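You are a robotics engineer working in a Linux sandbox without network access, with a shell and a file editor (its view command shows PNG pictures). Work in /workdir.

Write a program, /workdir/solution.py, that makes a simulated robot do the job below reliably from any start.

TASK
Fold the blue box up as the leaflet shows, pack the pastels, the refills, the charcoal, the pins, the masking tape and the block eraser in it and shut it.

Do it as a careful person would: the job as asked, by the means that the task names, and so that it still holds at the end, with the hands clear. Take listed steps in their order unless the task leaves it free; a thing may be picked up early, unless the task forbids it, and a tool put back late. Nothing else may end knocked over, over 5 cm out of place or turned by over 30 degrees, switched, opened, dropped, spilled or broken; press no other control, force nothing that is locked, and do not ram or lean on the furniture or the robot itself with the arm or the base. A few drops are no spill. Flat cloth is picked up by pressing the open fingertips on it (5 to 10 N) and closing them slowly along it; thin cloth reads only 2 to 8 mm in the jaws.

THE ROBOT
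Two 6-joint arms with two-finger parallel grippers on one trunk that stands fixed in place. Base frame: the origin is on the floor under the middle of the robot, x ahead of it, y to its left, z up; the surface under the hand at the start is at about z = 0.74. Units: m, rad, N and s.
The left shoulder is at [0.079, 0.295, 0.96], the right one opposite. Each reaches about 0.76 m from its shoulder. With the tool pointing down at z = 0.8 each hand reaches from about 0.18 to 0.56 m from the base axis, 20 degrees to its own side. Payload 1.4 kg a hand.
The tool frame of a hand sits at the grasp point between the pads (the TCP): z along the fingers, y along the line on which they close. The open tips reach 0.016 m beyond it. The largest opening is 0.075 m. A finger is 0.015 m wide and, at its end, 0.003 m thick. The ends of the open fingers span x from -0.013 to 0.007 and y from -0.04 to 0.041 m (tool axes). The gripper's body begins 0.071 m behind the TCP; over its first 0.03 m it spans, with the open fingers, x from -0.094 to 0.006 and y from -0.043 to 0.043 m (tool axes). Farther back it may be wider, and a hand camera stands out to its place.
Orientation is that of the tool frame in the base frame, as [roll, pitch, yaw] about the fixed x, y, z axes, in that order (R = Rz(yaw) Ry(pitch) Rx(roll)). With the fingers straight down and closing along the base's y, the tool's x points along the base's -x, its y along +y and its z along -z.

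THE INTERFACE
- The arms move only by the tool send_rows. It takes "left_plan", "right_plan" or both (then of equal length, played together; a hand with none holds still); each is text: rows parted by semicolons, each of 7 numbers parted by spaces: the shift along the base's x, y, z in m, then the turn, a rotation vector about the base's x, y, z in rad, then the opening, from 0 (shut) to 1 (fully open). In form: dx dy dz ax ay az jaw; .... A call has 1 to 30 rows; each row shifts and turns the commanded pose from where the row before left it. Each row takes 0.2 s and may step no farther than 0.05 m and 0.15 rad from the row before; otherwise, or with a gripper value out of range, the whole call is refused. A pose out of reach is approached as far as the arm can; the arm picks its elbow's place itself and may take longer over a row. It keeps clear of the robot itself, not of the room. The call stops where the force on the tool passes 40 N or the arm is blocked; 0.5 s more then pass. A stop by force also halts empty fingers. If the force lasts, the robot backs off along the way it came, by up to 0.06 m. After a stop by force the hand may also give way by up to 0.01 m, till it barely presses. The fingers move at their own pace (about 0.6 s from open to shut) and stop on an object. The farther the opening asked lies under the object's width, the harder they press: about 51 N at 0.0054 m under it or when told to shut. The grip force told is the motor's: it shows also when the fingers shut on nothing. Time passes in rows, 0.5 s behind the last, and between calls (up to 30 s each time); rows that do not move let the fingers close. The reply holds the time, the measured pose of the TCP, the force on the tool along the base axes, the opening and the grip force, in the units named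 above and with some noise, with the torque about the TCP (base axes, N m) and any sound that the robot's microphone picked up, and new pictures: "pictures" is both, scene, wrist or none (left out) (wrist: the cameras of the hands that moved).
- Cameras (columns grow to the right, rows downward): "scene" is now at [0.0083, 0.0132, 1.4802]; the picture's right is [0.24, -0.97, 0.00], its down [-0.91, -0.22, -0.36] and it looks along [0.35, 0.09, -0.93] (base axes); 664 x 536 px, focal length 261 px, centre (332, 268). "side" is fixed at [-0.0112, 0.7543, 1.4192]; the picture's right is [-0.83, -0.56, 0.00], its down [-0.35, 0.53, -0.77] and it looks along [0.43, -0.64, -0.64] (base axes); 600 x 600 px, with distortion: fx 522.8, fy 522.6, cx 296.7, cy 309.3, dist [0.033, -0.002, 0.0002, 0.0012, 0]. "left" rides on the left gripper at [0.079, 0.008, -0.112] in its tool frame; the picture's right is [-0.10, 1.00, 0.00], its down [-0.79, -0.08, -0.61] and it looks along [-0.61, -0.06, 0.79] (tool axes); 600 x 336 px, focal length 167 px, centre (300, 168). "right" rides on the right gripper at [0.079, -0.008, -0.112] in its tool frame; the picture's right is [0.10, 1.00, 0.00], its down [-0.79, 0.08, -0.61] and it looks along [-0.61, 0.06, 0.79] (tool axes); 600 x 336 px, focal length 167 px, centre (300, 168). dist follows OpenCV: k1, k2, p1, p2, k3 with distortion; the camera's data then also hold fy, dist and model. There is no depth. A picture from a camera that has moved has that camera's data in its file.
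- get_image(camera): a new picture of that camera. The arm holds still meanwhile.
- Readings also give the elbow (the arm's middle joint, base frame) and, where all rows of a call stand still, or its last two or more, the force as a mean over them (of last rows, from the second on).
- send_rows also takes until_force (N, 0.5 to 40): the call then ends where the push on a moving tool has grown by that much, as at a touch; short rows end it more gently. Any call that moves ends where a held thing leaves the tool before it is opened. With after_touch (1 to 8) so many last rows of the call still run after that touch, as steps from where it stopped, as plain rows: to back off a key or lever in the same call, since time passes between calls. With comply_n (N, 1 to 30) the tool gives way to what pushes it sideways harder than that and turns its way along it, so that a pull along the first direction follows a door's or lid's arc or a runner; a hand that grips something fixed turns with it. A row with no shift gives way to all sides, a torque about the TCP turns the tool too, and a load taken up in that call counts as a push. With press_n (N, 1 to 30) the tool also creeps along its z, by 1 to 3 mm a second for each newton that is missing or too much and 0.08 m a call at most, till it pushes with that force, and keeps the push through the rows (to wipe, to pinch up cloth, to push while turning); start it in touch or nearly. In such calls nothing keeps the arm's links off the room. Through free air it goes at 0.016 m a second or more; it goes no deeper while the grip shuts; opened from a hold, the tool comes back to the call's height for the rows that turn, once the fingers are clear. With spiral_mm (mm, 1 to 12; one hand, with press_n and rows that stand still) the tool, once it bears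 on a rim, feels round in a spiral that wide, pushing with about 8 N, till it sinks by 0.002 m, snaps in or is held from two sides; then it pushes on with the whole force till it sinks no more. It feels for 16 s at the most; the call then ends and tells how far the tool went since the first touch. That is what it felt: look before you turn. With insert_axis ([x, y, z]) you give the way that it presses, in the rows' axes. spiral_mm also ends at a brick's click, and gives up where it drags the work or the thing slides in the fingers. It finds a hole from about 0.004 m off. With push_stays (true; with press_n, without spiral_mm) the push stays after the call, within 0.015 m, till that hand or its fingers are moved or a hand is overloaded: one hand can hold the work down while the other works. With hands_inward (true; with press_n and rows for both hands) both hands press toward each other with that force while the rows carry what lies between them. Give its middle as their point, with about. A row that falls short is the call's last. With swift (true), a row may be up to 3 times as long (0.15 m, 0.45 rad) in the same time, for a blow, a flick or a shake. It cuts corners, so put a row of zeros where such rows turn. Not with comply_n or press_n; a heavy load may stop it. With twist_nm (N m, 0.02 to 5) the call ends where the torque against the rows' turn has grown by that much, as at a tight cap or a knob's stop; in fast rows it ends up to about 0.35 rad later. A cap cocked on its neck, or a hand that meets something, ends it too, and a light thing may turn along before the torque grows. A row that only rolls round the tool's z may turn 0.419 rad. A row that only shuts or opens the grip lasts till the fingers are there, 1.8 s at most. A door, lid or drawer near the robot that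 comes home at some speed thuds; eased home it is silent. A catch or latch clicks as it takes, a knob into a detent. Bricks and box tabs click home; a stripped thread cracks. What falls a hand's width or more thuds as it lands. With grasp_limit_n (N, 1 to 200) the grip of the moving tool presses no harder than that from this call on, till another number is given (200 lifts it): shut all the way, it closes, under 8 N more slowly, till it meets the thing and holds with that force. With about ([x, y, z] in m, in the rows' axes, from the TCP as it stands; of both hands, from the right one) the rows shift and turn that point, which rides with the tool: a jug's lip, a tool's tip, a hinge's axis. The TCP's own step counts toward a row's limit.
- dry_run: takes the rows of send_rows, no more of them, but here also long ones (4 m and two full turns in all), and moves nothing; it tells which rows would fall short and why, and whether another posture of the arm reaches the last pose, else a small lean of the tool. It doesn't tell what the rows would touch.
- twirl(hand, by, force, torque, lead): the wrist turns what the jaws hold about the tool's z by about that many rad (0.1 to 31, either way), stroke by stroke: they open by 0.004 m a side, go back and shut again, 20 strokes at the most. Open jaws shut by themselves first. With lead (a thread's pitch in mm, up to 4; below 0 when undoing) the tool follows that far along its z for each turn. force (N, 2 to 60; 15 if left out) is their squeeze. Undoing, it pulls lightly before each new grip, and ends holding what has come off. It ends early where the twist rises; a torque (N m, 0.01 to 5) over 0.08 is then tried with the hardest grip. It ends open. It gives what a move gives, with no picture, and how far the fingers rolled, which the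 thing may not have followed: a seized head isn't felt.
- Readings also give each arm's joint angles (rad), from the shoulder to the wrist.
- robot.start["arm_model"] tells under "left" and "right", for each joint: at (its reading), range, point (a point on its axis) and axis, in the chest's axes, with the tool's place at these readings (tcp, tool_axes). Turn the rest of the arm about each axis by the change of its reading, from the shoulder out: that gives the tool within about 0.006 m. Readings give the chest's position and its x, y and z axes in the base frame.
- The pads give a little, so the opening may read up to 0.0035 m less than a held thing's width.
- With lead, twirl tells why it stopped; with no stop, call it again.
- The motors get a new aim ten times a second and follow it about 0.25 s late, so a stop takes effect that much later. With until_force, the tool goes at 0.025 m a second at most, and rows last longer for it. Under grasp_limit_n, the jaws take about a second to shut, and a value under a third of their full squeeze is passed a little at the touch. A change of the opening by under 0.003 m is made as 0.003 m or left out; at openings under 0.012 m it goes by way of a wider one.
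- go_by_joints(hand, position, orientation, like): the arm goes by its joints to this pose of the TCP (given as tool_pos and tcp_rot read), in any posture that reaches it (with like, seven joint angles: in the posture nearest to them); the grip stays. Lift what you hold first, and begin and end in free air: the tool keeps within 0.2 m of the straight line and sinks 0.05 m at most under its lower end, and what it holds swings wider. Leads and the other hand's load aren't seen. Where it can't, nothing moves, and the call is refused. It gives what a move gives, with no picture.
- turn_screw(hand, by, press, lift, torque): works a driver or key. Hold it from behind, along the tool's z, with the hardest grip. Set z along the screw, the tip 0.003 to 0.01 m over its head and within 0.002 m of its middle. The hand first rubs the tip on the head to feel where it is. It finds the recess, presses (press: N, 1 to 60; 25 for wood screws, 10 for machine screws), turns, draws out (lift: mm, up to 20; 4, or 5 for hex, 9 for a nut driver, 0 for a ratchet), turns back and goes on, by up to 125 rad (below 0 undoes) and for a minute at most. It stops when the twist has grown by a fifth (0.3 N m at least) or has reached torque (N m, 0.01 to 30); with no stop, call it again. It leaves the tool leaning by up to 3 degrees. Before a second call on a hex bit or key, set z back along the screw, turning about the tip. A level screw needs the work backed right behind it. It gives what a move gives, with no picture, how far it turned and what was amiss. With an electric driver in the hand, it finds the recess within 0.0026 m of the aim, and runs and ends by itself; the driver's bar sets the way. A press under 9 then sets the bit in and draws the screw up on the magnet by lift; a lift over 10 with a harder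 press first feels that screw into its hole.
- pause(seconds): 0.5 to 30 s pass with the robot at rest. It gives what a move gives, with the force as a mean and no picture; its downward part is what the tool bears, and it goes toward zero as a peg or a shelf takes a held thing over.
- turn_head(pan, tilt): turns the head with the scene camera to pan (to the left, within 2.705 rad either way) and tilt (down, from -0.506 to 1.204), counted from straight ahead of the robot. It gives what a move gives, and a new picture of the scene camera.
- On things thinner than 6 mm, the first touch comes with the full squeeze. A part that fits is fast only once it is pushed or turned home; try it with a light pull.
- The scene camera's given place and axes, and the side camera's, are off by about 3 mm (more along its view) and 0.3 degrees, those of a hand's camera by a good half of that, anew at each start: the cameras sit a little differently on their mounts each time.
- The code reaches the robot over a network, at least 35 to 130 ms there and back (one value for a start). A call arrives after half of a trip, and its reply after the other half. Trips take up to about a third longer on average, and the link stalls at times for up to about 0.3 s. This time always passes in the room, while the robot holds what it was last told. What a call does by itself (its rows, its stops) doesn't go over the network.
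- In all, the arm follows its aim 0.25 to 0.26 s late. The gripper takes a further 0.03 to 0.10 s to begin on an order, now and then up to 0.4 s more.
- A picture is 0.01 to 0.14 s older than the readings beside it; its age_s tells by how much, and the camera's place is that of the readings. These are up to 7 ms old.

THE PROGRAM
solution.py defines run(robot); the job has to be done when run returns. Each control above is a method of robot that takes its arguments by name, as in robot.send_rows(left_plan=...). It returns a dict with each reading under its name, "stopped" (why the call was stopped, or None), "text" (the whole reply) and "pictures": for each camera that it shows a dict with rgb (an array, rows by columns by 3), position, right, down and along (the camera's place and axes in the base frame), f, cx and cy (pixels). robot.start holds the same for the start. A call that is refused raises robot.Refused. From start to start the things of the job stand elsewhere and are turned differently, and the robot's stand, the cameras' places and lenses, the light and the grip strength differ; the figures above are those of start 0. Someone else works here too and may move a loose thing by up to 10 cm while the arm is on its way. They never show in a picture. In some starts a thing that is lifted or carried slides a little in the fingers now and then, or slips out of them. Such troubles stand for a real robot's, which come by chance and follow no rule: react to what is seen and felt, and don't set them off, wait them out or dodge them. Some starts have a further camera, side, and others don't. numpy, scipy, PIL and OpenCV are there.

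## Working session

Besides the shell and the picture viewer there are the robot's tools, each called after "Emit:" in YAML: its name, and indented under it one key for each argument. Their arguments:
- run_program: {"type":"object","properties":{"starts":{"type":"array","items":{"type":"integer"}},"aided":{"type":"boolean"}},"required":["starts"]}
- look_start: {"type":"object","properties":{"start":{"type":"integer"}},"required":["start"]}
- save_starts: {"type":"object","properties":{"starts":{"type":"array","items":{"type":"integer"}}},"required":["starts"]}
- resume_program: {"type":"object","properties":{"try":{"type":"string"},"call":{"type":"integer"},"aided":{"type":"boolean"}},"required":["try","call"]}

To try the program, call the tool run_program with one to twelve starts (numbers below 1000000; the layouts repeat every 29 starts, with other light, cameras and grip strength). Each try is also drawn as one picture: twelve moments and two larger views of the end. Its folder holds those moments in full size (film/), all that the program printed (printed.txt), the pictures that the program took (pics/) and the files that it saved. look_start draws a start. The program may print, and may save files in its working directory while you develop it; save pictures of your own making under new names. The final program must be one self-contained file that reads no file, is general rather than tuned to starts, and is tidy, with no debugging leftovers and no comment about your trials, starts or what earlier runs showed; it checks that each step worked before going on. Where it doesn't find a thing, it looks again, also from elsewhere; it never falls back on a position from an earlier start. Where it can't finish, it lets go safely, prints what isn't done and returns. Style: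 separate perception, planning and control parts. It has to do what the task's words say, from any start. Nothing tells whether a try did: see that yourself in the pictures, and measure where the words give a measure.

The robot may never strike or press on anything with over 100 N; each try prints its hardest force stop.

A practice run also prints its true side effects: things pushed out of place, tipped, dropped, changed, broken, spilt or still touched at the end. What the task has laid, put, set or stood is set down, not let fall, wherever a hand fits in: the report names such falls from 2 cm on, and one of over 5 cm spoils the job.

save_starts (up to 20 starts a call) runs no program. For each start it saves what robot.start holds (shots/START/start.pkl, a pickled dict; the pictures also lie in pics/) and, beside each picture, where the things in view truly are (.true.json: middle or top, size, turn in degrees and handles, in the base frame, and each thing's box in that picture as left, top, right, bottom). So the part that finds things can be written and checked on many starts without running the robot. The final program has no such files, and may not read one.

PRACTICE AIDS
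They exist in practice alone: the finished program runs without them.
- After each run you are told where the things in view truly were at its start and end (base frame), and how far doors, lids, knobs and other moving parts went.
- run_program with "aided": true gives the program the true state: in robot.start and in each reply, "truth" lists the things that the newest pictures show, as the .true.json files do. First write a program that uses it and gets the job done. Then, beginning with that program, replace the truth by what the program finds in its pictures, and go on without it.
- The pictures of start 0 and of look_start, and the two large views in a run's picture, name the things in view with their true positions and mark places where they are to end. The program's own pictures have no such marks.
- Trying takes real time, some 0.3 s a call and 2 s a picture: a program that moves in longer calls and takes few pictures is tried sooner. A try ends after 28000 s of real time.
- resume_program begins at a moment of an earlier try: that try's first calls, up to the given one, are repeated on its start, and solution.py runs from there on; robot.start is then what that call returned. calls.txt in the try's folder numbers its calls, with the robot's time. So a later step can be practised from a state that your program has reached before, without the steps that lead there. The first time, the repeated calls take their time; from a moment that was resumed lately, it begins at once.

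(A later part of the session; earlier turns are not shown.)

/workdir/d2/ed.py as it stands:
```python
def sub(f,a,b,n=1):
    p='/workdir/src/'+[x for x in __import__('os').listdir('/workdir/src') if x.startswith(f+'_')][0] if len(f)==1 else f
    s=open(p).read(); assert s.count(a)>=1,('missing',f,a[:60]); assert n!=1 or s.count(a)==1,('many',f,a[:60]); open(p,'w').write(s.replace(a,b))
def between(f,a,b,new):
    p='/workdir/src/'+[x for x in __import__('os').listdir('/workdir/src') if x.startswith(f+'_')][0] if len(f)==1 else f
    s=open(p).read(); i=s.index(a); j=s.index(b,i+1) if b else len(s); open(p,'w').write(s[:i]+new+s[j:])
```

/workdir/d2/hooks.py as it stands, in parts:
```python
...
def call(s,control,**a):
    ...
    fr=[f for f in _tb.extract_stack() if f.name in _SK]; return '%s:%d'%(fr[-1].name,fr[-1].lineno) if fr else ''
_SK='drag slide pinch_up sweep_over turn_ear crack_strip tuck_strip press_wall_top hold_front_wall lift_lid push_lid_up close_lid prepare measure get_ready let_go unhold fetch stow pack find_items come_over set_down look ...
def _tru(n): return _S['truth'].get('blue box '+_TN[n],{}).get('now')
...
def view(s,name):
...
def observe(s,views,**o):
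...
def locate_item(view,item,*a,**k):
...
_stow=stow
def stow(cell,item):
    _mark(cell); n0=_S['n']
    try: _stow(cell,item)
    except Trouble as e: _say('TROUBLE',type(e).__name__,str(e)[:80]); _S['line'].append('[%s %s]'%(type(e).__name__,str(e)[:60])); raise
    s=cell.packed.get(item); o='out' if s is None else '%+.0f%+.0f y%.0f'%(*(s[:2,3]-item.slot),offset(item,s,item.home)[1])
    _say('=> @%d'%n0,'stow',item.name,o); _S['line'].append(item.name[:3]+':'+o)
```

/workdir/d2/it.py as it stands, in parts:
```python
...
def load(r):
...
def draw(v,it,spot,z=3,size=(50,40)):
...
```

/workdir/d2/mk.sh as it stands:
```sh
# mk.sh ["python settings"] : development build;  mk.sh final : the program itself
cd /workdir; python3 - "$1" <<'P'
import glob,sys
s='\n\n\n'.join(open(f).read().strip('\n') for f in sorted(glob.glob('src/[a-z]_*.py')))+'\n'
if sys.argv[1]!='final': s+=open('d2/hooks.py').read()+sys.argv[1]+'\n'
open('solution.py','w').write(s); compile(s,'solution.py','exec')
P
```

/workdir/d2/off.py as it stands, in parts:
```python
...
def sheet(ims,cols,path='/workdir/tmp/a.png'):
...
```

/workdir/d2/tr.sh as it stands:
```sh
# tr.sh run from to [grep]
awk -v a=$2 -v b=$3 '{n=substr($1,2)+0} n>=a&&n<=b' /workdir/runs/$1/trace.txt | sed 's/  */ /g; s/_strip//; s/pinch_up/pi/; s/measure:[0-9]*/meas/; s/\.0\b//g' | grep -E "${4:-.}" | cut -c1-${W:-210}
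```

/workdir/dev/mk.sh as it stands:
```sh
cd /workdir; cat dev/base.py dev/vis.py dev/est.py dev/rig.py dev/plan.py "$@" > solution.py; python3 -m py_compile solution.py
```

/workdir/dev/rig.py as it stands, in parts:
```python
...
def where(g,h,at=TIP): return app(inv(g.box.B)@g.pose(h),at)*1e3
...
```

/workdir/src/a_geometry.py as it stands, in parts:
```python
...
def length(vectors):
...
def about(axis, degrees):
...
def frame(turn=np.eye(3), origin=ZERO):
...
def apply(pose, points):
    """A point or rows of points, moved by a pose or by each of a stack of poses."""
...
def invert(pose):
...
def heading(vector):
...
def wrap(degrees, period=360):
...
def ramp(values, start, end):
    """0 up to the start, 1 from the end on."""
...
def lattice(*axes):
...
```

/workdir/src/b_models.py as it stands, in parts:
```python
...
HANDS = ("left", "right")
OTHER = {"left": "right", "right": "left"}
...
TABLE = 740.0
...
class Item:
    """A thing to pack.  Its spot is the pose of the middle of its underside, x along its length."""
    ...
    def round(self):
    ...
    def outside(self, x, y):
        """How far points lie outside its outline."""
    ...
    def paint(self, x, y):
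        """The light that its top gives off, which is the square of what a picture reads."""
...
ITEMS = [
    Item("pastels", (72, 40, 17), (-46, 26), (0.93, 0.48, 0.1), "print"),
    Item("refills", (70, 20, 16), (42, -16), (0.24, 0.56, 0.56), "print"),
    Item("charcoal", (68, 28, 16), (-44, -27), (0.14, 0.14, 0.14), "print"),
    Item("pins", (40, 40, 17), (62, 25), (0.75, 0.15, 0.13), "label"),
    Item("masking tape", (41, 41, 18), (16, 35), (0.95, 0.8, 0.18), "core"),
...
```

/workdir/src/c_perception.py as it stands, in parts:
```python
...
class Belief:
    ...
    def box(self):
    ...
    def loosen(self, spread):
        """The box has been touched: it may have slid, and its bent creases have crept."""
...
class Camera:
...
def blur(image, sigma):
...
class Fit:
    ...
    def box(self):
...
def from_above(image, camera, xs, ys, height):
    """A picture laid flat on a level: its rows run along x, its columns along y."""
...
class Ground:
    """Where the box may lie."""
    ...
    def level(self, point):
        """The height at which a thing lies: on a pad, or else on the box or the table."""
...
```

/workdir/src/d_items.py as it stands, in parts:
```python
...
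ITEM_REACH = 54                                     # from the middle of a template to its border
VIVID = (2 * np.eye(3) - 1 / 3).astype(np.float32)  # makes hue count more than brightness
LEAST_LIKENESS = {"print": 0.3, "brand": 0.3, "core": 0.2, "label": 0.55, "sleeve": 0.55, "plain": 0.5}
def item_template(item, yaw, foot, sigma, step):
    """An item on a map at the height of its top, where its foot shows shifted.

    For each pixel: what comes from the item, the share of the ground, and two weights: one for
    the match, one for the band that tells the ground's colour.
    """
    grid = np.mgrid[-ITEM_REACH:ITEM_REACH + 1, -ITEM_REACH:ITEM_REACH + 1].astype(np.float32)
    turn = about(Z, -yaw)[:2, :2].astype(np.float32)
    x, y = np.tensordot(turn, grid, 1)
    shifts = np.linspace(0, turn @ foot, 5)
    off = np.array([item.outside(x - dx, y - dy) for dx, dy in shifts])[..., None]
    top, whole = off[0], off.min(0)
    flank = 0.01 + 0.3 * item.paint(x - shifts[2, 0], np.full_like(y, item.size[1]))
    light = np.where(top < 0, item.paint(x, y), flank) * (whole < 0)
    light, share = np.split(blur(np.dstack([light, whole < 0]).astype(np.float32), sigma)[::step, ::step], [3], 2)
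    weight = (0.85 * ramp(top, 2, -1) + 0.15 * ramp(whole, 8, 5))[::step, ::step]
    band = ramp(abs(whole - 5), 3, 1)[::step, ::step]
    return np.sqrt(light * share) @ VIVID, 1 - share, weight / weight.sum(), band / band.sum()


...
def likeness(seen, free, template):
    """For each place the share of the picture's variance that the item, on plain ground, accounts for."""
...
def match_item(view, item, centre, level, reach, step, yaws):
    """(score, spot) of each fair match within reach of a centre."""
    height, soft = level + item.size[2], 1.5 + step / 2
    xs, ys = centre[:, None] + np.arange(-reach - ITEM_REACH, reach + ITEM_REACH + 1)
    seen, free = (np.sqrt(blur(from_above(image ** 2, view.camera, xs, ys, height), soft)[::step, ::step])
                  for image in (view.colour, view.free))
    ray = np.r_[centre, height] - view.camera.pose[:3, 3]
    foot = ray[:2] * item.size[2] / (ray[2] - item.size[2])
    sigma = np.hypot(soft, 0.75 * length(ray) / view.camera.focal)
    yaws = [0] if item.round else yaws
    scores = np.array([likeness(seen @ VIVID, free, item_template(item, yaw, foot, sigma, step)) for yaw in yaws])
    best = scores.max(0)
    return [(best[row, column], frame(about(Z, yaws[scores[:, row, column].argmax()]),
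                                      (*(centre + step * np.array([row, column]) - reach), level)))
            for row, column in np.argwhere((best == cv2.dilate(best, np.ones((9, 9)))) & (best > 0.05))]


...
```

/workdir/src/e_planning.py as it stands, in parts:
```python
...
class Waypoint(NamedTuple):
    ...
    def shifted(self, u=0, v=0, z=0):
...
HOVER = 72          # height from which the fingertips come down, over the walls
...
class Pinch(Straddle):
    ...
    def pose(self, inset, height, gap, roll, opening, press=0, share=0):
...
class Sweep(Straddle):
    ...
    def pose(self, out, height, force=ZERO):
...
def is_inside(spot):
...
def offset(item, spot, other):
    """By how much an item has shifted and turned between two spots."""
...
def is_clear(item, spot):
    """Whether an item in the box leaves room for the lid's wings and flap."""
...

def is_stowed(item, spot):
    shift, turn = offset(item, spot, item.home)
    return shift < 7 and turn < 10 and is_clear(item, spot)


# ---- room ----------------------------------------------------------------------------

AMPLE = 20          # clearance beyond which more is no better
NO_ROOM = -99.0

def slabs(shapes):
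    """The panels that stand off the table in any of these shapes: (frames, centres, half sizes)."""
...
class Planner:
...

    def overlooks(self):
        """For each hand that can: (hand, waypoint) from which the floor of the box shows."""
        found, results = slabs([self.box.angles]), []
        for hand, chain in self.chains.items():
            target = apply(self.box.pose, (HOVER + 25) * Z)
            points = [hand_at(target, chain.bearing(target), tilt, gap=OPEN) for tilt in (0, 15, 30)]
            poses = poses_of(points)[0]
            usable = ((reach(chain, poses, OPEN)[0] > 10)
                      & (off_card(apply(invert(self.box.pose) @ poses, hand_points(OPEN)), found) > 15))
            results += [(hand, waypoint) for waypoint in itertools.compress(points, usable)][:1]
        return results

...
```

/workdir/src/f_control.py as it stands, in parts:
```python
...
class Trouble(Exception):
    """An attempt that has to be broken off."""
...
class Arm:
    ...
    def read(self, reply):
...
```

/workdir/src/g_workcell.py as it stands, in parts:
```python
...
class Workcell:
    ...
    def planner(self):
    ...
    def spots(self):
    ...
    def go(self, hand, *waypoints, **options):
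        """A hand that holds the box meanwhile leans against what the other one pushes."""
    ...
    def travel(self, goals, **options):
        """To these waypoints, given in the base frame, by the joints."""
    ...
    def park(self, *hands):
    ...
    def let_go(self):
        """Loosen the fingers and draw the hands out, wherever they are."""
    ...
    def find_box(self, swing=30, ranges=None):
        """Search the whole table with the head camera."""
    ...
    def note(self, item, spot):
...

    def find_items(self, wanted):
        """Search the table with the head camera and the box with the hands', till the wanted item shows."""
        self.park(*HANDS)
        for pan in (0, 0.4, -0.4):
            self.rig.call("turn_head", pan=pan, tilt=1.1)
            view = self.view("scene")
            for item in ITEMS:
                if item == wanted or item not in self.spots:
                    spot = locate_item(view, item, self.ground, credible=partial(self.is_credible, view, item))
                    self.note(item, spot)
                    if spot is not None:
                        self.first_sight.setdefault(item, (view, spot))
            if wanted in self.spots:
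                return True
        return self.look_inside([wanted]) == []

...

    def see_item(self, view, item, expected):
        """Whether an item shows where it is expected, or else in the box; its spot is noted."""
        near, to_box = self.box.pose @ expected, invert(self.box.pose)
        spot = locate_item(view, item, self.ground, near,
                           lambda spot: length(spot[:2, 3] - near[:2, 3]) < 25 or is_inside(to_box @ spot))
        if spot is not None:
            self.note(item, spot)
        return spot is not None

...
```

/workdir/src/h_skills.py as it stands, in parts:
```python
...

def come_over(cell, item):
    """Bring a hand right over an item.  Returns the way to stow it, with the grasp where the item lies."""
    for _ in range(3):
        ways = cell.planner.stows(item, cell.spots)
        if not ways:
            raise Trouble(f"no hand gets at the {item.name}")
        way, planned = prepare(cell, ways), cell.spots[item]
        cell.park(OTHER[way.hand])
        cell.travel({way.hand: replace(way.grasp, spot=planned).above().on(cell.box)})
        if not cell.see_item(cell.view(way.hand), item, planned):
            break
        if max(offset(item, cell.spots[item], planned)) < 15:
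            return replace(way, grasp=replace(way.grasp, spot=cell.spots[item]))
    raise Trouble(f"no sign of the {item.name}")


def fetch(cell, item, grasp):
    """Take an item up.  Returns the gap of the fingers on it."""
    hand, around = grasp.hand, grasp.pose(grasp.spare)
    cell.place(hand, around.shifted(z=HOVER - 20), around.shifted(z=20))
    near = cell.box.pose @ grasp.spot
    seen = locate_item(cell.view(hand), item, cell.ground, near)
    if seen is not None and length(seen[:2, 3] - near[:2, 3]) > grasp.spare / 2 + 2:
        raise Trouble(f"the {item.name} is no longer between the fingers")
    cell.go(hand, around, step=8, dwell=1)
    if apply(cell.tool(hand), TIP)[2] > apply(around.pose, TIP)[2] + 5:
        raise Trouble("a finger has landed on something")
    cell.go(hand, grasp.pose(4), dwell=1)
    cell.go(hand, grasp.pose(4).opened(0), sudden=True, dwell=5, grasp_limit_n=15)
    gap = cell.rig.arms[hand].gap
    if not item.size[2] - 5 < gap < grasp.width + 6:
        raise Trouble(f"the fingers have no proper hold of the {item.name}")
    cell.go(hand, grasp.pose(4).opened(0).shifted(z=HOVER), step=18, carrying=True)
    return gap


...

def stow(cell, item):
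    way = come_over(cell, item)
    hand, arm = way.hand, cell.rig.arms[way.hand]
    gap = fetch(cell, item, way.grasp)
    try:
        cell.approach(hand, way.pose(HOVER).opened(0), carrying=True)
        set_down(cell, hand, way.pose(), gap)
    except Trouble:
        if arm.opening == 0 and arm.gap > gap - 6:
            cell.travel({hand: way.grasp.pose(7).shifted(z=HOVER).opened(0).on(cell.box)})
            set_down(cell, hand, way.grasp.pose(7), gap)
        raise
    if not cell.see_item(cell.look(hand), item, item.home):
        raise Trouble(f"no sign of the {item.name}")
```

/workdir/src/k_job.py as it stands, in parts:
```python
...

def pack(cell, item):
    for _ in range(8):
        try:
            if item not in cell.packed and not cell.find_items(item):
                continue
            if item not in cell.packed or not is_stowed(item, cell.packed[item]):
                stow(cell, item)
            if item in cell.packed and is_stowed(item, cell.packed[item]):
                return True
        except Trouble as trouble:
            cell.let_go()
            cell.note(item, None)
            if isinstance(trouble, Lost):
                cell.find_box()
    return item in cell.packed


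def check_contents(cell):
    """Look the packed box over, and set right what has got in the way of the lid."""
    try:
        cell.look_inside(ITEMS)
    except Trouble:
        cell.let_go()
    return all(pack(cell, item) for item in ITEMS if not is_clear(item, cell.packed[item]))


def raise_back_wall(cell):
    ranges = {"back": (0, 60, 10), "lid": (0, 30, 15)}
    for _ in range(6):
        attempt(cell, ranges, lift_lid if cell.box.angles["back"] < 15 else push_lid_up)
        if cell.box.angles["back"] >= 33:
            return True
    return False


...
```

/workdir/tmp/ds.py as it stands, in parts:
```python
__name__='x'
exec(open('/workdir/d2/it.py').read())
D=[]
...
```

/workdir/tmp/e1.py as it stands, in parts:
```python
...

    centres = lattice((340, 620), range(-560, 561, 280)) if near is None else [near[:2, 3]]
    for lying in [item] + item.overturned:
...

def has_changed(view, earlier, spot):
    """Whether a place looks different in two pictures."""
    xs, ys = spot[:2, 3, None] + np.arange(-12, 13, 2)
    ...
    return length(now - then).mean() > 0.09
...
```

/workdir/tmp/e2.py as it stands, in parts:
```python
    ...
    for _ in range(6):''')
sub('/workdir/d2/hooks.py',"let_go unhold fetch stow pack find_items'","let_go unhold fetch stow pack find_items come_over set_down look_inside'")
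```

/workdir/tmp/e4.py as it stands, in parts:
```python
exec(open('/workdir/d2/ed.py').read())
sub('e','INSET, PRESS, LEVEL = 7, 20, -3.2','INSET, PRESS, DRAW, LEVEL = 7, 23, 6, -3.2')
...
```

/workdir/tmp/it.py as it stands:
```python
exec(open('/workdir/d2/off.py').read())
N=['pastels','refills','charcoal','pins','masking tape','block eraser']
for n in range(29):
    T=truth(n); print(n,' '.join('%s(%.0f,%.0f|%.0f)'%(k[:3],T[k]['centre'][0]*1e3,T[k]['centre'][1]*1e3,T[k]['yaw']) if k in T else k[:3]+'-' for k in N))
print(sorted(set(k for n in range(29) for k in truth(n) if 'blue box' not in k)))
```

```bash
cd /workdir; export OMP_NUM_THREADS=1 OPENBLAS_NUM_THREADS=1; cat > tmp/ex.py <<'P'
exec(open('/workdir/d2/off.py').read())
import types
from multiprocessing import Pool
D=pickle.load(open('/workdir/tmp/ds.pkl','rb'))
POW=0; EPS=.1
def unshaded(c): return (c*((0.5+EPS)/(c.mean(-1,keepdims=True)+EPS))**POW).astype(np.float32)
def item_template(item, yaw, foot, sigma, step):
    grid = np.mgrid[-ITEM_REACH:ITEM_REACH + 1, -ITEM_REACH:ITEM_REACH + 1].astype(np.float32)
    turn = about(Z, -yaw)[:2, :2].astype(np.float32)
    x, y = np.tensordot(turn, grid, 1)
    shifts = np.linspace(0, turn @ foot, 5)
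    off = np.array([item.outside(x - dx, y - dy) for dx, dy in shifts])[..., None]
    top, whole = off[0], off.min(0)
    flank = 0.01 + 0.3 * item.paint(x - shifts[2, 0], np.full_like(y, item.size[1]))
    light = np.where(top < 0, item.paint(x, y), flank) * (whole < 0)
    light, share = np.split(blur(np.dstack([light, whole < 0]).astype(np.float32), sigma)[::step, ::step], [3], 2)
    weight = (0.85 * ramp(top, 2, -1) + 0.15 * ramp(whole, 8, 5))[::step, ::step]
    band = ramp(abs(whole - 5), 3, 1)[::step, ::step]
    return share*unshaded(np.sqrt(light/(share+1e-4))) @ VIVID, 1 - share, weight / weight.sum(), band / band.sum()
def match_item(view, item, centre, level, reach, step, yaws):
    height, soft = level + item.size[2], 1.5 + step / 2
    xs, ys = centre[:, None] + np.arange(-reach - ITEM_REACH, reach + ITEM_REACH + 1)
    seen, free = (np.sqrt(blur(from_above(image ** 2, view.camera, xs, ys, height), soft)[::step, ::step])
                  for image in (view.colour, view.free))
    ray = np.r_[centre, height] - view.camera.pose[:3, 3]
    foot = ray[:2] * item.size[2] / (ray[2] - item.size[2])
    sigma = np.hypot(soft, 0.75 * length(ray) / view.camera.focal)
    yaws = [0] if item.round else yaws
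    scores = np.array([likeness(unshaded(seen) @ VIVID, free, item_template(item, yaw, foot, sigma, step)) for yaw in yaws])
    best = scores.max(0)
    return [(best[row, column], frame(about(Z, yaws[scores[:, row, column].argmax()]),
                                      (*(centre + step * np.array([row, column]) - reach), level)))
            for row, column in np.argwhere((best == cv2.dilate(best, np.ones((9, 9)))) & (best > 0.05))]
def one(a):
    global POW,EPS
    k,POW,EPS=a; d=D[k]; it=next(i for i in ITEMS if i.name==d['nm']); T=d['T']; g=Ground(**d['g'])
    v=types.SimpleNamespace(camera=Camera(*d['cam']),colour=d['colour'].astype(np.float32),free=d['free'].astype(np.float32))
    rough=match_item(v,it,T[:2,3],TABLE+4,141,3,range(0,360,12))
    own=[m for m in rough if length(m[1][:2,3]-T[:2,3])<22]; oth=[m for m in rough if length(m[1][:2,3]-T[:2,3])>=22]
    def fine(ms): return [m for _,s in sorted(ms,key=lambda m:m[0])[-2:] for m in match_item(v,it,s[:2,3],g.level(s[:2,3]),9,1,heading(s[:2,0])+lattice((0,180),range(-8,9,2)).sum(1))]
    sc,sp=max(fine(own),key=lambda m:m[0],default=(0,None)); o=max([m[0] for m in fine(oth) if length(m[1][:2,3]-T[:2,3])>=18],default=0)
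    e=[np.nan]*3 if sp is None else [*(invert(T)@sp)[:2,3],0 if it.round else wrap(heading(sp[:2,0])-heading(T[:2,0]),180)]
    return [sc,o,*e]
if __name__=='__main__':
    R={}
    with Pool(2) as p:
        for var in eval(sys.argv[1]):
            R[var]=a=np.array(p.map(one,[(k,*var) for k in range(len(D))],8)); print('==',var)
            for it in ITEMS:
                for ins in (False,True):
                    m=np.array([d['nm']==it.name and d['ins']==ins and not(ins and d['kind']=='fetch') for d in D]); x=a[m]
                    print('%-12s %d n=%2d score min %.2f p10 %.2f med %.2f | other max %.2f p90 %.2f | margin min %.2f | err rms'%(it.name,ins,m.sum(),x[:,0].min(),np.percentile(x[:,0],10),np.median(x[:,0]),x[:,1].max(),np.percentile(x[:,1],90),(x[:,0]-x[:,1]).min()),np.sqrt(np.nanmean(x[:,2:]**2,0)).round(1),'max',np.nanmax(abs(x[:,2:]),0).round(0))
    pickle.dump(R,open('/workdir/tmp/ex.pkl','wb'))
P
time python3 tmp/ex.py "[(0,.1),(1,.1)]"
```

```text
== (0, 0.1)
pastels      0 n=26 score min 0.16 p10 0.36 med 0.68 | other max 0.00 p90 0.00 | margin min 0.16 | err rms [2.  2.6 1.2] max [5. 6. 2.]
pastels      1 n=26 score min 0.00 p10 0.37 med 0.62 | other max 0.07 p90 0.00 | margin min -0.05 | err rms [1.5 0.7 0.9] max [3. 2. 3.]
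refills      0 n=28 score min 0.44 p10 0.49 med 0.60 | other max 0.11 p90 0.08 | margin min 0.41 | err rms [2.5 2.5 1.2] max [5. 5. 3.]
refills      1 n=24 score min 0.14 p10 0.37 med 0.53 | other max 0.31 p90 0.29 | margin min -0.03 | err rms [1.7 0.9 1.3] max [5. 2. 3.]
charcoal     0 n=26 score min 0.25 p10 0.43 med 0.56 | other max 0.49 p90 0.39 | margin min -0.03 | err rms [4.1 2.6 1.2] max [12.  6.  3.]
charcoal     1 n=30 score min 0.14 p10 0.37 med 0.57 | other max 0.35 p90 0.32 | margin min -0.09 | err rms [1.9 3.2 0.9] max [ 6. 17.  3.]
pins         0 n=25 score min 0.27 p10 0.57 med 0.72 | other max 0.60 p90 0.54 | margin min -0.33 | err rms [2.9 2.2 0. ] max [7. 6. 0.]
pins         1 n=21 score min 0.67 p10 0.74 med 0.81 | other max 0.45 p90 0.42 | margin min 0.21 | err rms [1.4 1.  0. ] max [4. 2. 0.]
masking tape 0 n=20 score min 0.70 p10 0.75 med 0.84 | other max 0.00 p90 0.00 | margin min 0.70 | err rms [2.2 2.5 0. ] max [6. 4. 0.]
masking tape 1 n=22 score min 0.71 p10 0.74 med 0.80 | other max 0.00 p90 0.00 | margin min 0.71 | err rms [1.  1.5 0. ] max [2. 3. 0.]
block eraser 0 n=21 score min 0.54 p10 0.77 med 0.86 | other max 0.39 p90 0.35 | margin min 0.15 | err rms [2.2 2.7 2.3] max [6. 6. 5.]
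block eraser 1 n=21 score min 0.58 p10 0.62 med 0.74 | other max 0.48 p90 0.39 | margin min 0.19 | err rms [0.8 2.3 2.7] max [2. 4. 6.]
== (1, 0.1)
pastels      0 n=26 score min 0.00 p10 0.42 med 0.66 | other max 0.00 p90 0.00 | margin min 0.00 | err rms [1.9 2.6 1.3] max [6. 6. 2.]
pastels      1 n=26 score min 0.00 p10 0.21 med 0.75 | other max 0.14 p90 0.12 | margin min -0.12 | err rms [2.7 0.9 1.2] max [4. 2. 3.]
refills      0 n=28 score min 0.64 p10 0.67 med 0.74 | other max 0.00 p90 0.00 | margin min 0.64 | err rms [2.8 2.5 1.1] max [6. 5. 2.]
refills      1 n=24 score min 0.27 p10 0.30 med 0.41 | other max 0.09 p90 0.09 | margin min 0.20 | err rms [2.3 1.2 1.8] max [4. 2. 4.]
charcoal     0 n=26 score min 0.00 p10 0.00 med 0.25 | other max 0.41 p90 0.39 | margin min -0.39 | err rms [2.9 4.2 1. ] max [10. 16.  3.]
charcoal     1 n=30 score min 0.46 p10 0.51 med 0.64 | other max 0.39 p90 0.34 | margin min 0.12 | err rms [2.9 1.6 1.7] max [7. 4. 4.]
pins         0 n=25 score min 0.68 p10 0.69 med 0.78 | other max 0.08 p90 0.00 | margin min 0.66 | err rms [3.1 2.7 0. ] max [8. 7. 0.]
pins         1 n=21 score min 0.39 p10 0.46 med 0.54 | other max 0.00 p90 0.00 | margin min 0.39 | err rms [1.8 1.7 0. ] max [4. 4. 0.]
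masking tape 0 n=20 score min 0.69 p10 0.72 med 0.74 | other max 0.00 p90 0.00 | margin min 0.69 | err rms [2.2 2.6 0. ] max [5. 5. 0.]
masking tape 1 n=22 score min 0.57 p10 0.59 med 0.68 | other max 0.00 p90 0.00 | margin min 0.57 | err rms [0.7 1.5 0. ] max [2. 4. 0.]
block eraser 0 n=21 score min 0.71 p10 0.81 med 0.87 | other max 0.38 p90 0.27 | margin min 0.44 | err rms [2.2 3.5 3. ] max [6. 8. 5.]
block eraser 1 n=21 score min 0.54 p10 0.61 med 0.75 | other max 0.33 p90 0.32 | margin min 0.22 | err rms [0.9 4.7 5.1] max [ 2.  7. 11.]
real	2m32.481s
user	4m52.995s
sys	0m5.445s
```

```bash
cd /workdir; export OMP_NUM_THREADS=1 OPENBLAS_NUM_THREADS=1; cat > tmp/ex2.py <<'P'
__name__='x'
exec(open('/workdir/d2/it.py').read())
import types
D=pickle.load(open('/workdir/tmp/ds.pkl','rb')); R=pickle.load(open('/workdir/tmp/ex.pkl','rb')); A,B=R.values()
sc=np.maximum(A[:,0],B[:,0]); ims=[]
ok=[k for k in np.argsort(sc)][:16]+[k for k in np.argsort(-np.nan_to_num(abs(A[:,2:4]).max(1)))][:8]
for k in ok:
    d=D[k]; it=next(i for i in ITEMS if i.name==d['nm']); v=types.SimpleNamespace(camera=Camera(*d['cam']),colour=d['colour'].astype(np.float32)*(0.7+.3*d['free'][...,None]).astype(np.float32))
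    im=draw(v,it,d['T'],2)[::-1,::-1].copy(); cv2.putText(im,'%s %d %s'%(d['run'][-7:],d['n'],d['kind'][:4]),(2,12),0,.4,(0,255,255),1); cv2.putText(im,'%.2f %.2f e%.0f,%.0f'%(A[k,0],B[k,0],*A[k,2:4]),(2,154),0,.45,(0,255,255),1); ims.append(im)
sheet(ims,6)
P
python3 tmp/ex2.py
```

```text
(no output)
```

View /workdir/tmp/a.png

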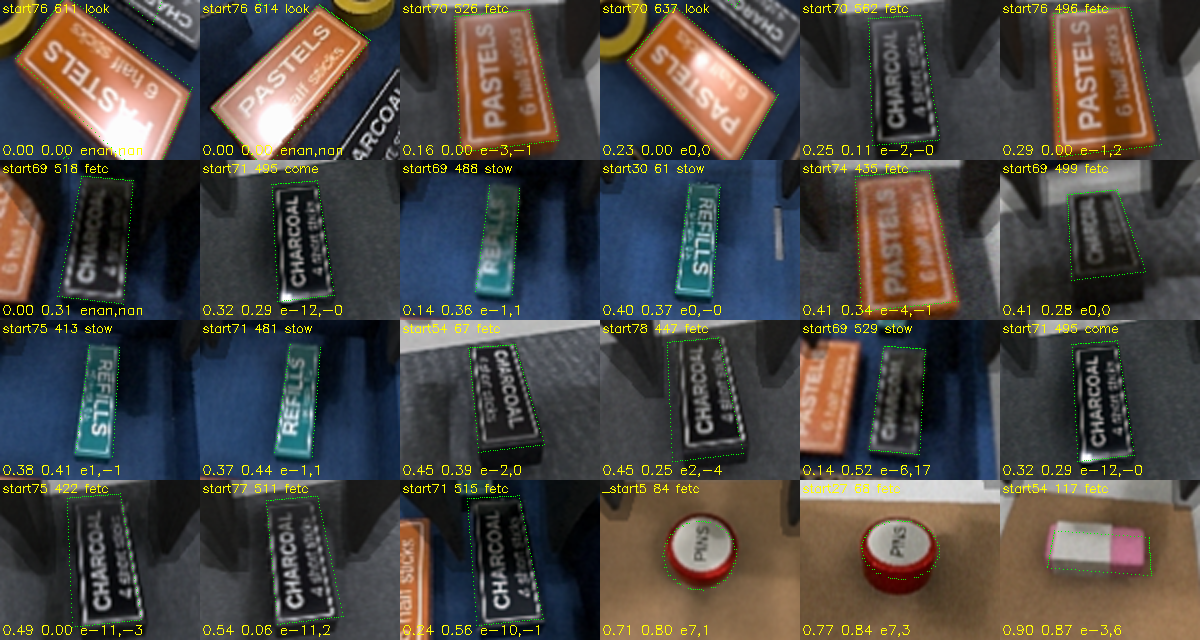

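```bash
cd /workdir; python3 - <<'P'
exec(open('/workdir/d2/ed.py').read())
sub('d','''def item_template(item, yaw, foot, sigma, step):''','''def tones(colour, unshade):
    """Colours as they are compared.  Unshaded, they look alike in the light and in a hand's shadow."""
    return (colour * 0.6 / (colour.mean(2, keepdims=True) + 0.1) if unshade else colour) @ VIVID


def item_template(item, yaw, foot, sigma, step, unshade):''')
sub('d','''    return np.sqrt(light * share) @ VIVID, 1 - share, weight / weight.sum(), band / band.sum()''',
'''    own = share * tones(np.sqrt(light / (share + 1e-4)), unshade)
    return own, 1 - share, weight / weight.sum(), band / band.sum()''')
sub('d','def match_item(view, item, centre, level, reach, step, yaws):','def match_item(view, item, unshade, centre, level, reach, step, yaws):')
sub('d','''    scores = np.array([likeness(seen @ VIVID, free, item_template(item, yaw, foot, sigma, step)) for yaw in yaws])''',
'''    scores = np.array([likeness(tones(seen, unshade), free, item_template(item, yaw, foot, sigma, step, unshade))
                       for yaw in yaws])''')
between('d','    centres = lattice((340, 620)','def has_changed','''    def matches(lying, unshade):
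        rough = [match for centre in centres
                 for match in match_item(view, lying, unshade, centre, TABLE + 4, 141, 3, range(0, 360, 12))
                 if credible(match[1])]
        return [match for _, spot in sorted(rough, key=worth)[-4:]
                for match in match_item(view, lying, unshade, spot[:2, 3], ground.level(spot[:2, 3]), 9, 1,
                                        heading(spot[:2, 0]) + lattice((0, 180), range(-8, 9, 2)).sum(1))]

    centres = lattice((340, 620), range(-560, 561, 280)) if near is None else [near[:2, 3]]
    for lying in [item] + item.overturned:
        found = matches(lying, False) + (matches(lying, True) if view.name in HANDS else [])
        if found and max(map(worth, found)) > LEAST_LIKENESS[lying.pattern]:
            spot = max(found, key=worth)[1]
            return spot if near is None or spot[:3, 0] @ near[:3, 0] > 0 else spot @ frame(about(Z, 180))
    return None


''')
sub('b','Item("charcoal", (68, 28, 16), (-44, -27)','Item("charcoal", (68, 28, 16), (-42, -27)')
between('e','def is_stowed','# ---- room','''def is_stowed(item, spot):
    """Whether it leaves room for the other items as well."""
    points = lattice(*(np.linspace(-size / 2, size / 2, 21) for size in item.size[:2]), [0])
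    points = apply(spot, points[item.outside(*points.T[:2]) < 0.1])[:, :2]
    return (is_clear(item, spot) and abs(spot[1, 3] - item.slot[1]) < 7
            and all(other.outside(*(points - other.slot).T).min() > 0 for other in ITEMS if other != item))


''')
sub('e','''    def overlooks(self):
        """For each hand that can: (hand, waypoint) from which the floor of the box shows."""
        found, results = slabs([self.box.angles]), []
        for hand, chain in self.chains.items():
            target = apply(self.box.pose, (HOVER + 25) * Z)
''','''    def overlooks(self, x, y):
        """For each hand that can: (hand, waypoint) from which a place on the table shows."""
        found, results, target = slabs([self.box.angles]), [], np.array([x, y, TABLE + HOVER + 25])
        for hand, chain in self.chains.items():
''')
between('g','    def find_items(self, wanted):','    def see_item','''    def head_views(self):
        self.park(*HANDS)
        for pan in (0, 0.4, -0.4):
            self.rig.call("turn_head", pan=pan, tilt=1.1)
            yield self.view("scene")

    def hand_views(self, *places):
        for place in places:
            for hand, waypoint in self.planner.overlooks(*place):
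                self.park(OTHER[hand])
                self.travel({hand: waypoint})
                yield self.view(hand)

    def find_items(self, wanted):
        """Search the table and the box, from the head and then from the hands, till the wanted item shows."""
        places = (self.box.x, self.box.y), (400, 300), (400, -300)
        for view in itertools.chain(self.head_views(), self.hand_views(*places)):
            for item in ITEMS:
                if item == wanted or item not in self.spots and view.name == "scene":
                    spot = locate_item(view, item, self.ground, credible=partial(self.is_credible, view, item))
                    self.note(item, spot)
                    if spot is not None:
                        self.first_sight.setdefault(item, (view, spot))
            if wanted in self.spots:
                return True
        return False

    def look_inside(self):
        """Note how the items lie in the box, and tell which don't show there."""
        items = ITEMS
        for view in self.hand_views((self.box.x, self.box.y)):
            self.belief.loosen(3)
            self.observe([view])
            items = [item for item in items if not self.see_item(view, item, self.packed.get(item, item.home))]
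            if not items:
                break
        return items

''')
sub('h','''def come_over(cell, item):
    """Bring a hand right over an item.  Returns the way to stow it, with the grasp where the item lies."""''','''def come_over(cell, item, sure):
    """Bring a hand right over an item.  Returns the way to stow it, with the grasp where the item lies."""''')
sub('h','''        if not cell.see_item(cell.view(way.hand), item, planned):
            break''','''        if not cell.see_item(cell.view(way.hand), item, planned) and not sure:
            break''')
between('h','def fetch(cell, item, grasp):','    cell.go(hand, around, step=8','''def fetch(cell, item, grasp, sure):
    """Take an item up.  Returns the gap of the fingers on it."""
    hand, around = grasp.hand, grasp.pose(grasp.spare)
    cell.place(hand, around.shifted(z=HOVER - 20), around.shifted(z=20))
    if item in cell.loose and not sure:
        seen = locate_item(cell.view(hand), item, cell.ground, cell.loose[item])
        if seen is not None and (abs(invert(cell.loose[item]) @ seen)[:2, 3] > (16, grasp.spare / 2 + 2)).any():
            raise Trouble(f"the {item.name} is no longer between the fingers")
''')
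sub('h','''def stow(cell, item):
    way = come_over(cell, item)
    hand, arm = way.hand, cell.rig.arms[way.hand]
    gap = fetch(cell, item, way.grasp)''','''def stow(cell, item, sure):
    """Sure: its spot has been seen twice, so glare in the hand's camera is no reason to stop."""
    way = come_over(cell, item, sure)
    hand, arm = way.hand, cell.rig.arms[way.hand]
    gap = fetch(cell, item, way.grasp, sure)''')
between('k','def pack(cell, item):','def raise_back_wall','''def pack(cell, item):
    """Put an item in its slot.  One that lies in the box, but askew, is taken up again a few times."""
    sightings = []
    for _ in range(12):
        try:
            if item not in cell.packed and not cell.find_items(item):
                continue
            spot = cell.spots[item]
            if is_inside(spot) and (is_stowed(item, spot) or sum(map(is_inside, sightings)) >= 3):
                return True
            sure = any(max(offset(item, spot, earlier)) < 8 for earlier in sightings)
            sightings.append(spot)
            stow(cell, item, sure)
        except Trouble as trouble:
            cell.let_go()
            cell.note(item, None)
            if isinstance(trouble, Lost):
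                cell.find_box()
    return False


def check_contents(cell):
    """Look the packed box over, and set right what is missing or in the way of the lid."""
    for item in cell.look_inside():
        cell.note(item, None)
    return all(pack(cell, item) for item in ITEMS if item not in cell.packed or not is_clear(item, cell.packed[item]))


''')
s=open('d2/hooks.py').read()
s=s.replace('def stow(cell,item):','def stow(cell,item,sure):').replace('try: _stow(cell,item)','try: _stow(cell,item,sure)').replace(" look_inside'.split()"," look_inside hand_views head_views'.split()")
open('d2/hooks.py','w').write(s)
P
grep -n "def observe_box" -A75 src/c_perception.py
```

```text
479:def observe_box(belief, views, ranges=None, reaches=(14, 7, 3)):
480-    """Fit the box to the views; creases with a range are searched for.  A good fit is kept."""
481-    ranges = ranges or {}
482-    _, mean, cover = belief.prior(views)
483-    fit = fit_box(views, mean, cover, mean, reaches, without=ranges)
484-    if ranges:
485-        angles = likeliest_angles(views, fit, ranges)
486-        belief.expect_angles(angles, 8)
487-        _, mean, cover = belief.prior(views)
488-        for name, angle in angles.items():
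489-            fit.values[CREASES.index(name) - len(CREASES)] = angle
490-    fit = fit_box(views, mean, cover, fit.values, (6, 3, 2) if ranges else (2,))
491-    if fit.support() > 0.55:
492-        belief.absorb(views, fit)
493-    return fit
494-
495-
496-def locate_box(view, box, yaws):
497-    """Where, with one of these yaws, a box that is folded like this one covers most blue."""
498-    seen = from_above(view.blue * view.free, view.camera, MAP_X, MAP_Y, TABLE)
499-    span = MAP_STEP * np.arange(-85, 86)
500-    seen = np.pad(seen, len(span) // 2)
501-    found = []
502-    for yaw in yaws:
503-        drawn = render(view.camera, replace(box, yaw=yaw), 1)[0]
504-        drawn = from_above(drawn, view.camera, box.x + span, box.y + span, TABLE)
505-        template = 2 * drawn - cv2.dilate(drawn, np.ones((9, 9), np.uint8))
506-        score = cv2.matchTemplate(seen, template, cv2.TM_CCORR) / max(drawn.sum(), 1)
507-        row, column = np.unravel_index(score.argmax(), score.shape)
508-        found.append((score.max(), (MAP_X[row], MAP_Y[column], yaw)))
509-    score, place = max(found)
510-    return place if score > 0.4 else None
511-
512-
513-# ---- the fingertips in a hand's own picture ------------------------------------------
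514-
515-FINGER_SIGHTS = np.array([[3, 40.6, 13.9], [3, -39.9, 13.9]])  # where open fingers look 6 px wide
516-
517-
518-def finger_sight(view, guess):
519-    """The pixel at which a finger is 6 px wide, if it stands out from a plain ground."""
520-    window = cv2.getRectSubPix(view.colour[..., 2].copy(), (21, 25), tuple(guess))
521-    window = blur(cv2.resize(window, None, fx=8, fy=8, interpolation=cv2.INTER_CUBIC), 3)
522-    around = np.r_[window[:16].ravel(), window[:100, :8].ravel(), window[:100, -8:].ravel()]
523-    ground, finger = np.median(around), np.percentile(window[140:], 15)
524-    dark = window < (ground + finger) / 2
525-    row = np.argmax(dark.sum(1) >= 48)
526-    if row < 20 or ground < 1.6 * finger or np.percentile(abs(around / ground - 1), 95) > 0.2:
527-        return None
528-    return guess + (np.array([np.flatnonzero(dark[row]).mean(), row]) + 0.5) / 8 - (10.5, 12.5)
529-
530-
531-def observe_fingers(belief, view, angles):
532-    """Learn from the open fingers how the camera sits on its hand."""
533-    tool = belief.chains[view.name].forward(angles)[0]
534-    for point in FINGER_SIGHTS:
535-        guess = view.told.pixels(apply(tool, point))
536-        sight = finger_sight(view, guess)
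537-        if sight is not None:
538-            slopes = view.told.pixels(apply(tool, point - np.eye(3))) - guess
539-            belief.absorb_mount(view.name, slopes.T, sight - guess)
540-
541-
542-# ---- the table -----------------------------------------------------------------------
543-
544-MAP_STEP = 4
545-MAP_X, MAP_Y = np.arange(120, 860, MAP_STEP), np.arange(-760, 760, MAP_STEP)
546-
547-
548-def from_above(image, camera, xs, ys, height):
549-    """A picture laid flat on a level: its rows run along x, its columns along y."""
550-    points = np.stack(np.broadcast_arrays(xs[:, None], ys[None], height), -1)
551-    return sample(image, camera.pixels(points))
552-
553-
554-@dataclass
```

```bash
cd /workdir; W=220 bash d2/tr.sh 089_start77 630 800 | head -70
```

```text
#632 see lift_lid:2592 l 187/210 box 389,-58,-1 (err -3.4,-2,-0.5) !nfe=83/90 
#642 see meas l 277/290 box 387,-62,0 (err -2.5,-1.5,0.2) bac=17/18 lid=0/-0 s0.98 s0.97
#642 => @624 lift_lid () box 387,-62,0 (err -2.5,-1.5,0.2) bac=17/18 lid=0/-0
#642 LidPush room 20 hand=left cost=0 tilt=25 
#645 see hold_front_wall:2582 r 195/202 box 388,-64,-0 (err -1.8,-3.5,-0) !top=86/81 !nfe=83/90 !ffe=85/90 
#650 see push_lid_up:2604 l 61/68 box 385,-67,0 (err -4.8,-5.2,0.1) !top=86/81 !nfe=83/90 
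#658 see meas l 383/401 box 385,-64,-0 (err -5.1,-0.9,-0.1) bac=39/41 lid=3/0 s1.00 s1.00
#658 => @642 push_lid_up () box 385,-64,-0 (err -5.1,-0.9,-0.1) bac=39/41 lid=3/0
#658 STEP 19 shut the lid
#658 LidClose room 20 hand=left cost=0 tilt=0 
#661 see hold_front_wall:2582 r 211/217 box 386,-66,0 (err -4.2,-2.9,0.1) !top=86/80 !nfe=83/90 
#666 see close_lid:2614 l 93/93 box 388,-69,1 (err -2.4,-5.4,0.9) !top=86/80 !nfe=84/90 
#673 see close_lid:2622 r 143/223 box 385,-89,1 (err -4.5,1.3,0.5) !top=86/80 !bac=86/91 !lid=67/42 !nbe=89/109 !fbe=88/110 
#682 see meas r 62/118 box 385,-89,1 (err -2.5,49.3,-0.5) !top=86/80 bac=35/46 lid=72/21 s0.31 s0.31
#685 see meas r+l 51/306 box 385,-89,1 (err -2.5,57.3,0.5) bac=95/79 lid=20/28 !fla=88/60 !fw=81/76 s0.00 s0.00
#688 see meas s 125/404 box 388,-20,-2 (err 0,126,-2.5) !top=86/80 bac=95 lid=20 !nfe=83/90 s0.28 s0.38
#690 see meas r 96/238 box 388,-20,-2 (err 0,126,-2.5) bac=75/38 lid=36/18 !fla=88/60 !fw=81/76 s0.56 s0.56
#693 see meas r+l 128/533 box 388,-20,-2 (err -3,125,-0.5) bac=95/48 lid=8/21 !fla=88/73 !fw=81/76 s0.32 s0.39
#693 => @658 close_lid () box 388,-20,-2 (err -3,125,-0.5) bac=95/48 lid=8/21 !fla=88/73 !fw=81/76
#693 LidClose room 20 hand=left cost=0 tilt=0 
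#696 see hold_front_wall:2582 r 52/78 box 389,-30,-2 (err -1.9,114.9,-1.3) !bac=95/48 !lid=8/21 !fla=88/73 !fw=81/76 
#698 TROUBLE Trouble the front wall is not between the fingers
#702 see meas l 62/321 box 389,-30,-2 (err -1.9,114.9,-1.3) bac=100/48 lid=28/21 !fla=88/73 !fw=81/76 s0.29 s0.41
#705 see meas s 83/464 box 416,-24,4 (err 25,121,4.7) !fro=96/90 !top=86/80 bac=95 lid=28 s0.09 s0.14
#707 see meas r 40/199 box 416,-24,4 (err 26,121,4.7) bac=90/44 lid=20/20 !fla=88/72 !fw=81/76 s0.24 s0.24
#710 see meas r+l 45/429 box 416,-24,4 (err 26,121,4.7) bac=90/46 lid=24/22 !fla=88/72 !fw=81/76 s0.11 s0.13
#710 => @693 close_lid () box 416,-24,4 (err 26,121,4.7) bac=90/46 lid=24/22 !fla=88/72 !fw=81/76
#710 LidClose room 20 hand=left cost=0 tilt=0 
#713 see hold_front_wall:2582 r 16/94 box 416,-24,4 (err 26,121,4.7) !bac=90/46 !fla=88/72 !fw=81/76 
#713 see hold_front_wall:2582 r 6/95 box 416,-24,4 (err 26,121,4.7) !bac=90/46 !fla=88/72 !fw=81/76 
#713 TROUBLE Lost the box is not where it was
#717 see s 152/496 box 388,-28,-2 (err -2,117,-1.3) !fro=96/90 !top=86/80 bac=90 lid=24 s0.26 s0.37
#719 see meas r 71/167 box 388,-28,-2 (err -2,117,-2.3) bac=60/43 lid=60/20 !fla=88/72 !fw=81/76 s0.67 s0.67
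#722 see meas r+l 118/480 box 388,-28,-2 (err -2,117,-2.3) bac=95/44 lid=8/20 !fla=88/72 !fw=81/76 s0.36 s0.43
#725 see meas s 140/423 box 384,-44,4 (err -6,101,3.7) !fro=96/90 !top=86/80 bac=90 lid=12 s0.57 s0.54
#727 see meas l 52/335 box 384,-44,4 (err -6,101,3.7) bac=100/44 lid=44/20 !fla=88/72 !fw=81/76 s0.23 s0.32
#727 => @710 close_lid () box 384,-44,4 (err -6,101,3.7) bac=100/44 lid=44/20 !fla=88/72 !fw=81/76
#727 LidClose room 20 hand=left cost=0 tilt=0 
#730 see hold_front_wall:2582 r 15/137 box 384,-44,4 (err -6,101,3.7) !top=86/80 !bac=100/44 !lid=44/20 
#730 see hold_front_wall:2582 r 11/201 box 384,-44,4 (err -6,101,3.7) !top=86/80 !bac=100/44 !lid=44/20 
#730 TROUBLE Lost the box is not where it was
#734 see s 131/402 box 400,-32,-8 (err 10,113,-8.3) !fro=96/90 !top=86/80 bac=95 lid=8 s0.30 s0.24
#736 see meas l 67/331 box 400,-32,-8 (err 10,113,-8.3) bac=100/44 lid=32/20 !fla=88/72 !fw=81/76 s0.30 s0.42
#739 see meas s 122/290 box 400,-28,-5 (err 10,117,-5.3) !fro=96/90 !top=86/80 bac=95 lid=8 s0.43 s0.33
#741 see meas l 61/333 box 400,-28,-5 (err 10,117,-5.3) bac=100/44 lid=28/20 !fla=88/72 !fw=81/76 s0.27 s0.37
#741 => @727 close_lid () box 400,-28,-5 (err 10,117,-5.3) bac=100/44 lid=28/20 !fla=88/72 !fw=81/76
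#741 LidClose room 20 hand=left cost=0 tilt=0 
#744 see hold_front_wall:2582 r 30/56 box 400,-28,-5 (err 10,117,-5.3) !top=86/80 !bac=100/44 !lid=28/20 !fla=88/72 !fw=81/76 
#747 TROUBLE Trouble the front wall is not between the fingers
#751 see meas r 54/238 box 400,-28,-5 (err 10,117,-5.3) bac=90/44 lid=24/20 !fla=88/72 !fw=81/76 s0.27 s0.28
#754 see meas r+l 26/464 box 400,-28,-5 (err 10,117,-5.3) bac=95/49 lid=20/23 !fla=88/72 !fw=81/76 s0.06 s0.07
#757 see meas s 131/322 box 392,-28,-2 (err 2,117,-2.3) !fro=96/90 !top=86/80 bac=95 lid=16 s0.43 s0.55
#759 see meas r 71/130 box 392,-28,-2 (err 2,117,-2.3) bac=90/46 lid=24/21 !fla=88/72 !fw=81/76 s0.76 s0.76
#762 see meas r+l 94/392 box 392,-28,-2 (err 2,117,-2.3) bac=90/46 lid=24/21 !fla=88/72 !fw=81/76 s0.24 s0.28
#762 => @741 close_lid () box 392,-28,-2 (err 2,117,-2.3) bac=90/46 lid=24/21 !fla=88/72 !fw=81/76
```

```bash
cd /workdir; bash d2/mk.sh "RESUME=('089_start77',658); WATCH=('close_lid',); CAMS=('scene','right'); FINE=1; STEPS[19]=('x',lambda c:attempt(c,{'back':(30,90,15),'lid':(0,96,12)},close_lid))" && python3 -c "import solution" && echo ok; tail -3 runs/089_start77/calls.txt | cut -c1-100
```

```text
ok
761 1622.3 s send_rows
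762 1622.4 s get_image
763 1626.7 s send_rows
```

Emit:
resume_program:
  try: "089_start77"
  call: 658
  aided: true

```text
start 77: the program ran to its end; ended at 1501 s after 138 calls; force stops 0; side effects: none; picture: runs/090_start77/film.png
truly, at the start (base frame, m): blue box middle [0.486, 0.036, 0.741], turned 4.0 degrees; pastels middle [0.467, 0.422, 0.753], turned -89.0 degrees; blue box inside top [0.486, 0.037, 0.743], turned 4.0 degrees; refills middle [0.438, -0.275, 0.753], turned -70.0 degrees; charcoal middle [0.552, 0.418, 0.753], turned -99.0 degrees; pins middle [0.519, -0.251, 0.753], turned -80.0 degrees; masking tape middle [0.637, 0.414, 0.754], turned -90.0 degrees; block eraser middle [0.601, -0.227, 0.753], turned -71.0 degrees; blue box left back ear middle [0.36, 0.124, 0.741], turned to 0.0 degrees (shut 90.0, open 0.0); blue box left lid wing middle [0.364, 0.221, 0.741], turned to 0.0 degrees (shut 90.0, open 0.0); blue box left front ear middle [0.373, -0.072, 0.741], turned to -0.0 degrees (shut 90.0, open 0.0); blue box left side middle [0.366, 0.027, 0.741], turned to 0.0 degrees (shut 90.0, open 0.0); blue box back wall middle [0.48, 0.133, 0.741], turned to -0.0 degrees (shut 90.0, open 0.0); blue box lid middle [0.473, 0.226, 0.741], turned to 0.0 degrees (shut 90.0, open 0.0); blue box lid flap middle [0.467, 0.313, 0.741], turned to 0.0 degrees (shut 90.0, open 0.0); blue box front wall middle [0.493, -0.062, 0.741], turned to -0.0 degrees (shut 90.0, open 0.0)
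truly, at the end (base frame, m): blue box middle [0.385, -0.156, 0.741], turned 8.0 degrees; pastels middle [0.335, -0.139, 0.751], turned 9.0 degrees; blue box inside top [0.385, -0.154, 0.743], turned 8.0 degrees; refills middle [0.43, -0.168, 0.751], turned 10.0 degrees; charcoal middle [0.347, -0.191, 0.751], turned 8.0 degrees; pins middle [0.445, -0.123, 0.751], turned -73.0 degrees; masking tape middle [0.399, -0.119, 0.752], turned -82.0 degrees; block eraser middle [0.434, -0.197, 0.751], turned 13.0 degrees; blue box left front ear middle [0.328, -0.236, 0.766], turned to 89.6 degrees (shut 90.0, open 0.0); blue box wall top middle [0.395, -0.226, 0.789], turned to 80.1 degrees (shut 90.0, open 0.0); blue box front wall middle [0.395, -0.23, 0.765], turned to 89.5 degrees (shut 90.0, open 0.0); blue box inner wall middle [0.394, -0.223, 0.767], turned to 98.9 degrees (shut 90.0, open 0.0); blue box left side middle [0.289, -0.17, 0.765], turned to 88.8 degrees (shut 90.0, open 0.0); blue box right front ear middle [0.462, -0.217, 0.766], turned to 89.8 degrees (shut 90.0, open 0.0); felt pad middle [0.552, 0.418, 0.742], turned -93.0 degrees; cork pad middle [0.524, -0.268, 0.742], turned -72.0 degrees
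truly, parts that move: blue box left back ear turns from 90 (shut) to 0 (open) degrees: 0 at the start, -27.8 to 156.4 on the way, 90.3 at the end; blue box left lid wing turns from 90 (shut) to 0 (open) degrees: 0 at the start, 0 to 153.6 on the way, 89.1 at the end; blue box left front ear turns from 90 (shut) to 0 (open) degrees: -0 at the start, -27.4 to 145.3 on the way, 89.6 at the end; blue box left side turns from 90 (shut) to 0 (open) degrees: 0 at the start, 0 to 148 on the way, 88.8 at the end; blue box back wall turns from 90 (shut) to 0 (open) degrees: -0 at the start, -0.3 to 91.5 on the way, 38.6 at the end; blue box lid turns from 90 (shut) to 0 (open) degrees: 0 at the start, -1.2 to 42.1 on the way, 22.3 at the end; blue box lid flap turns from 90 (shut) to 0 (open) degrees: 0 at the start, 0 to 141.7 on the way, 60 at the end; blue box front wall turns from 90 (shut) to 0 (open) degrees: -0 at the start, -0.2 to 90.5 on the way, 89.5 at the end
| 19@658 cl:90/39,24 | END@795 t=1501 cpu=7
```

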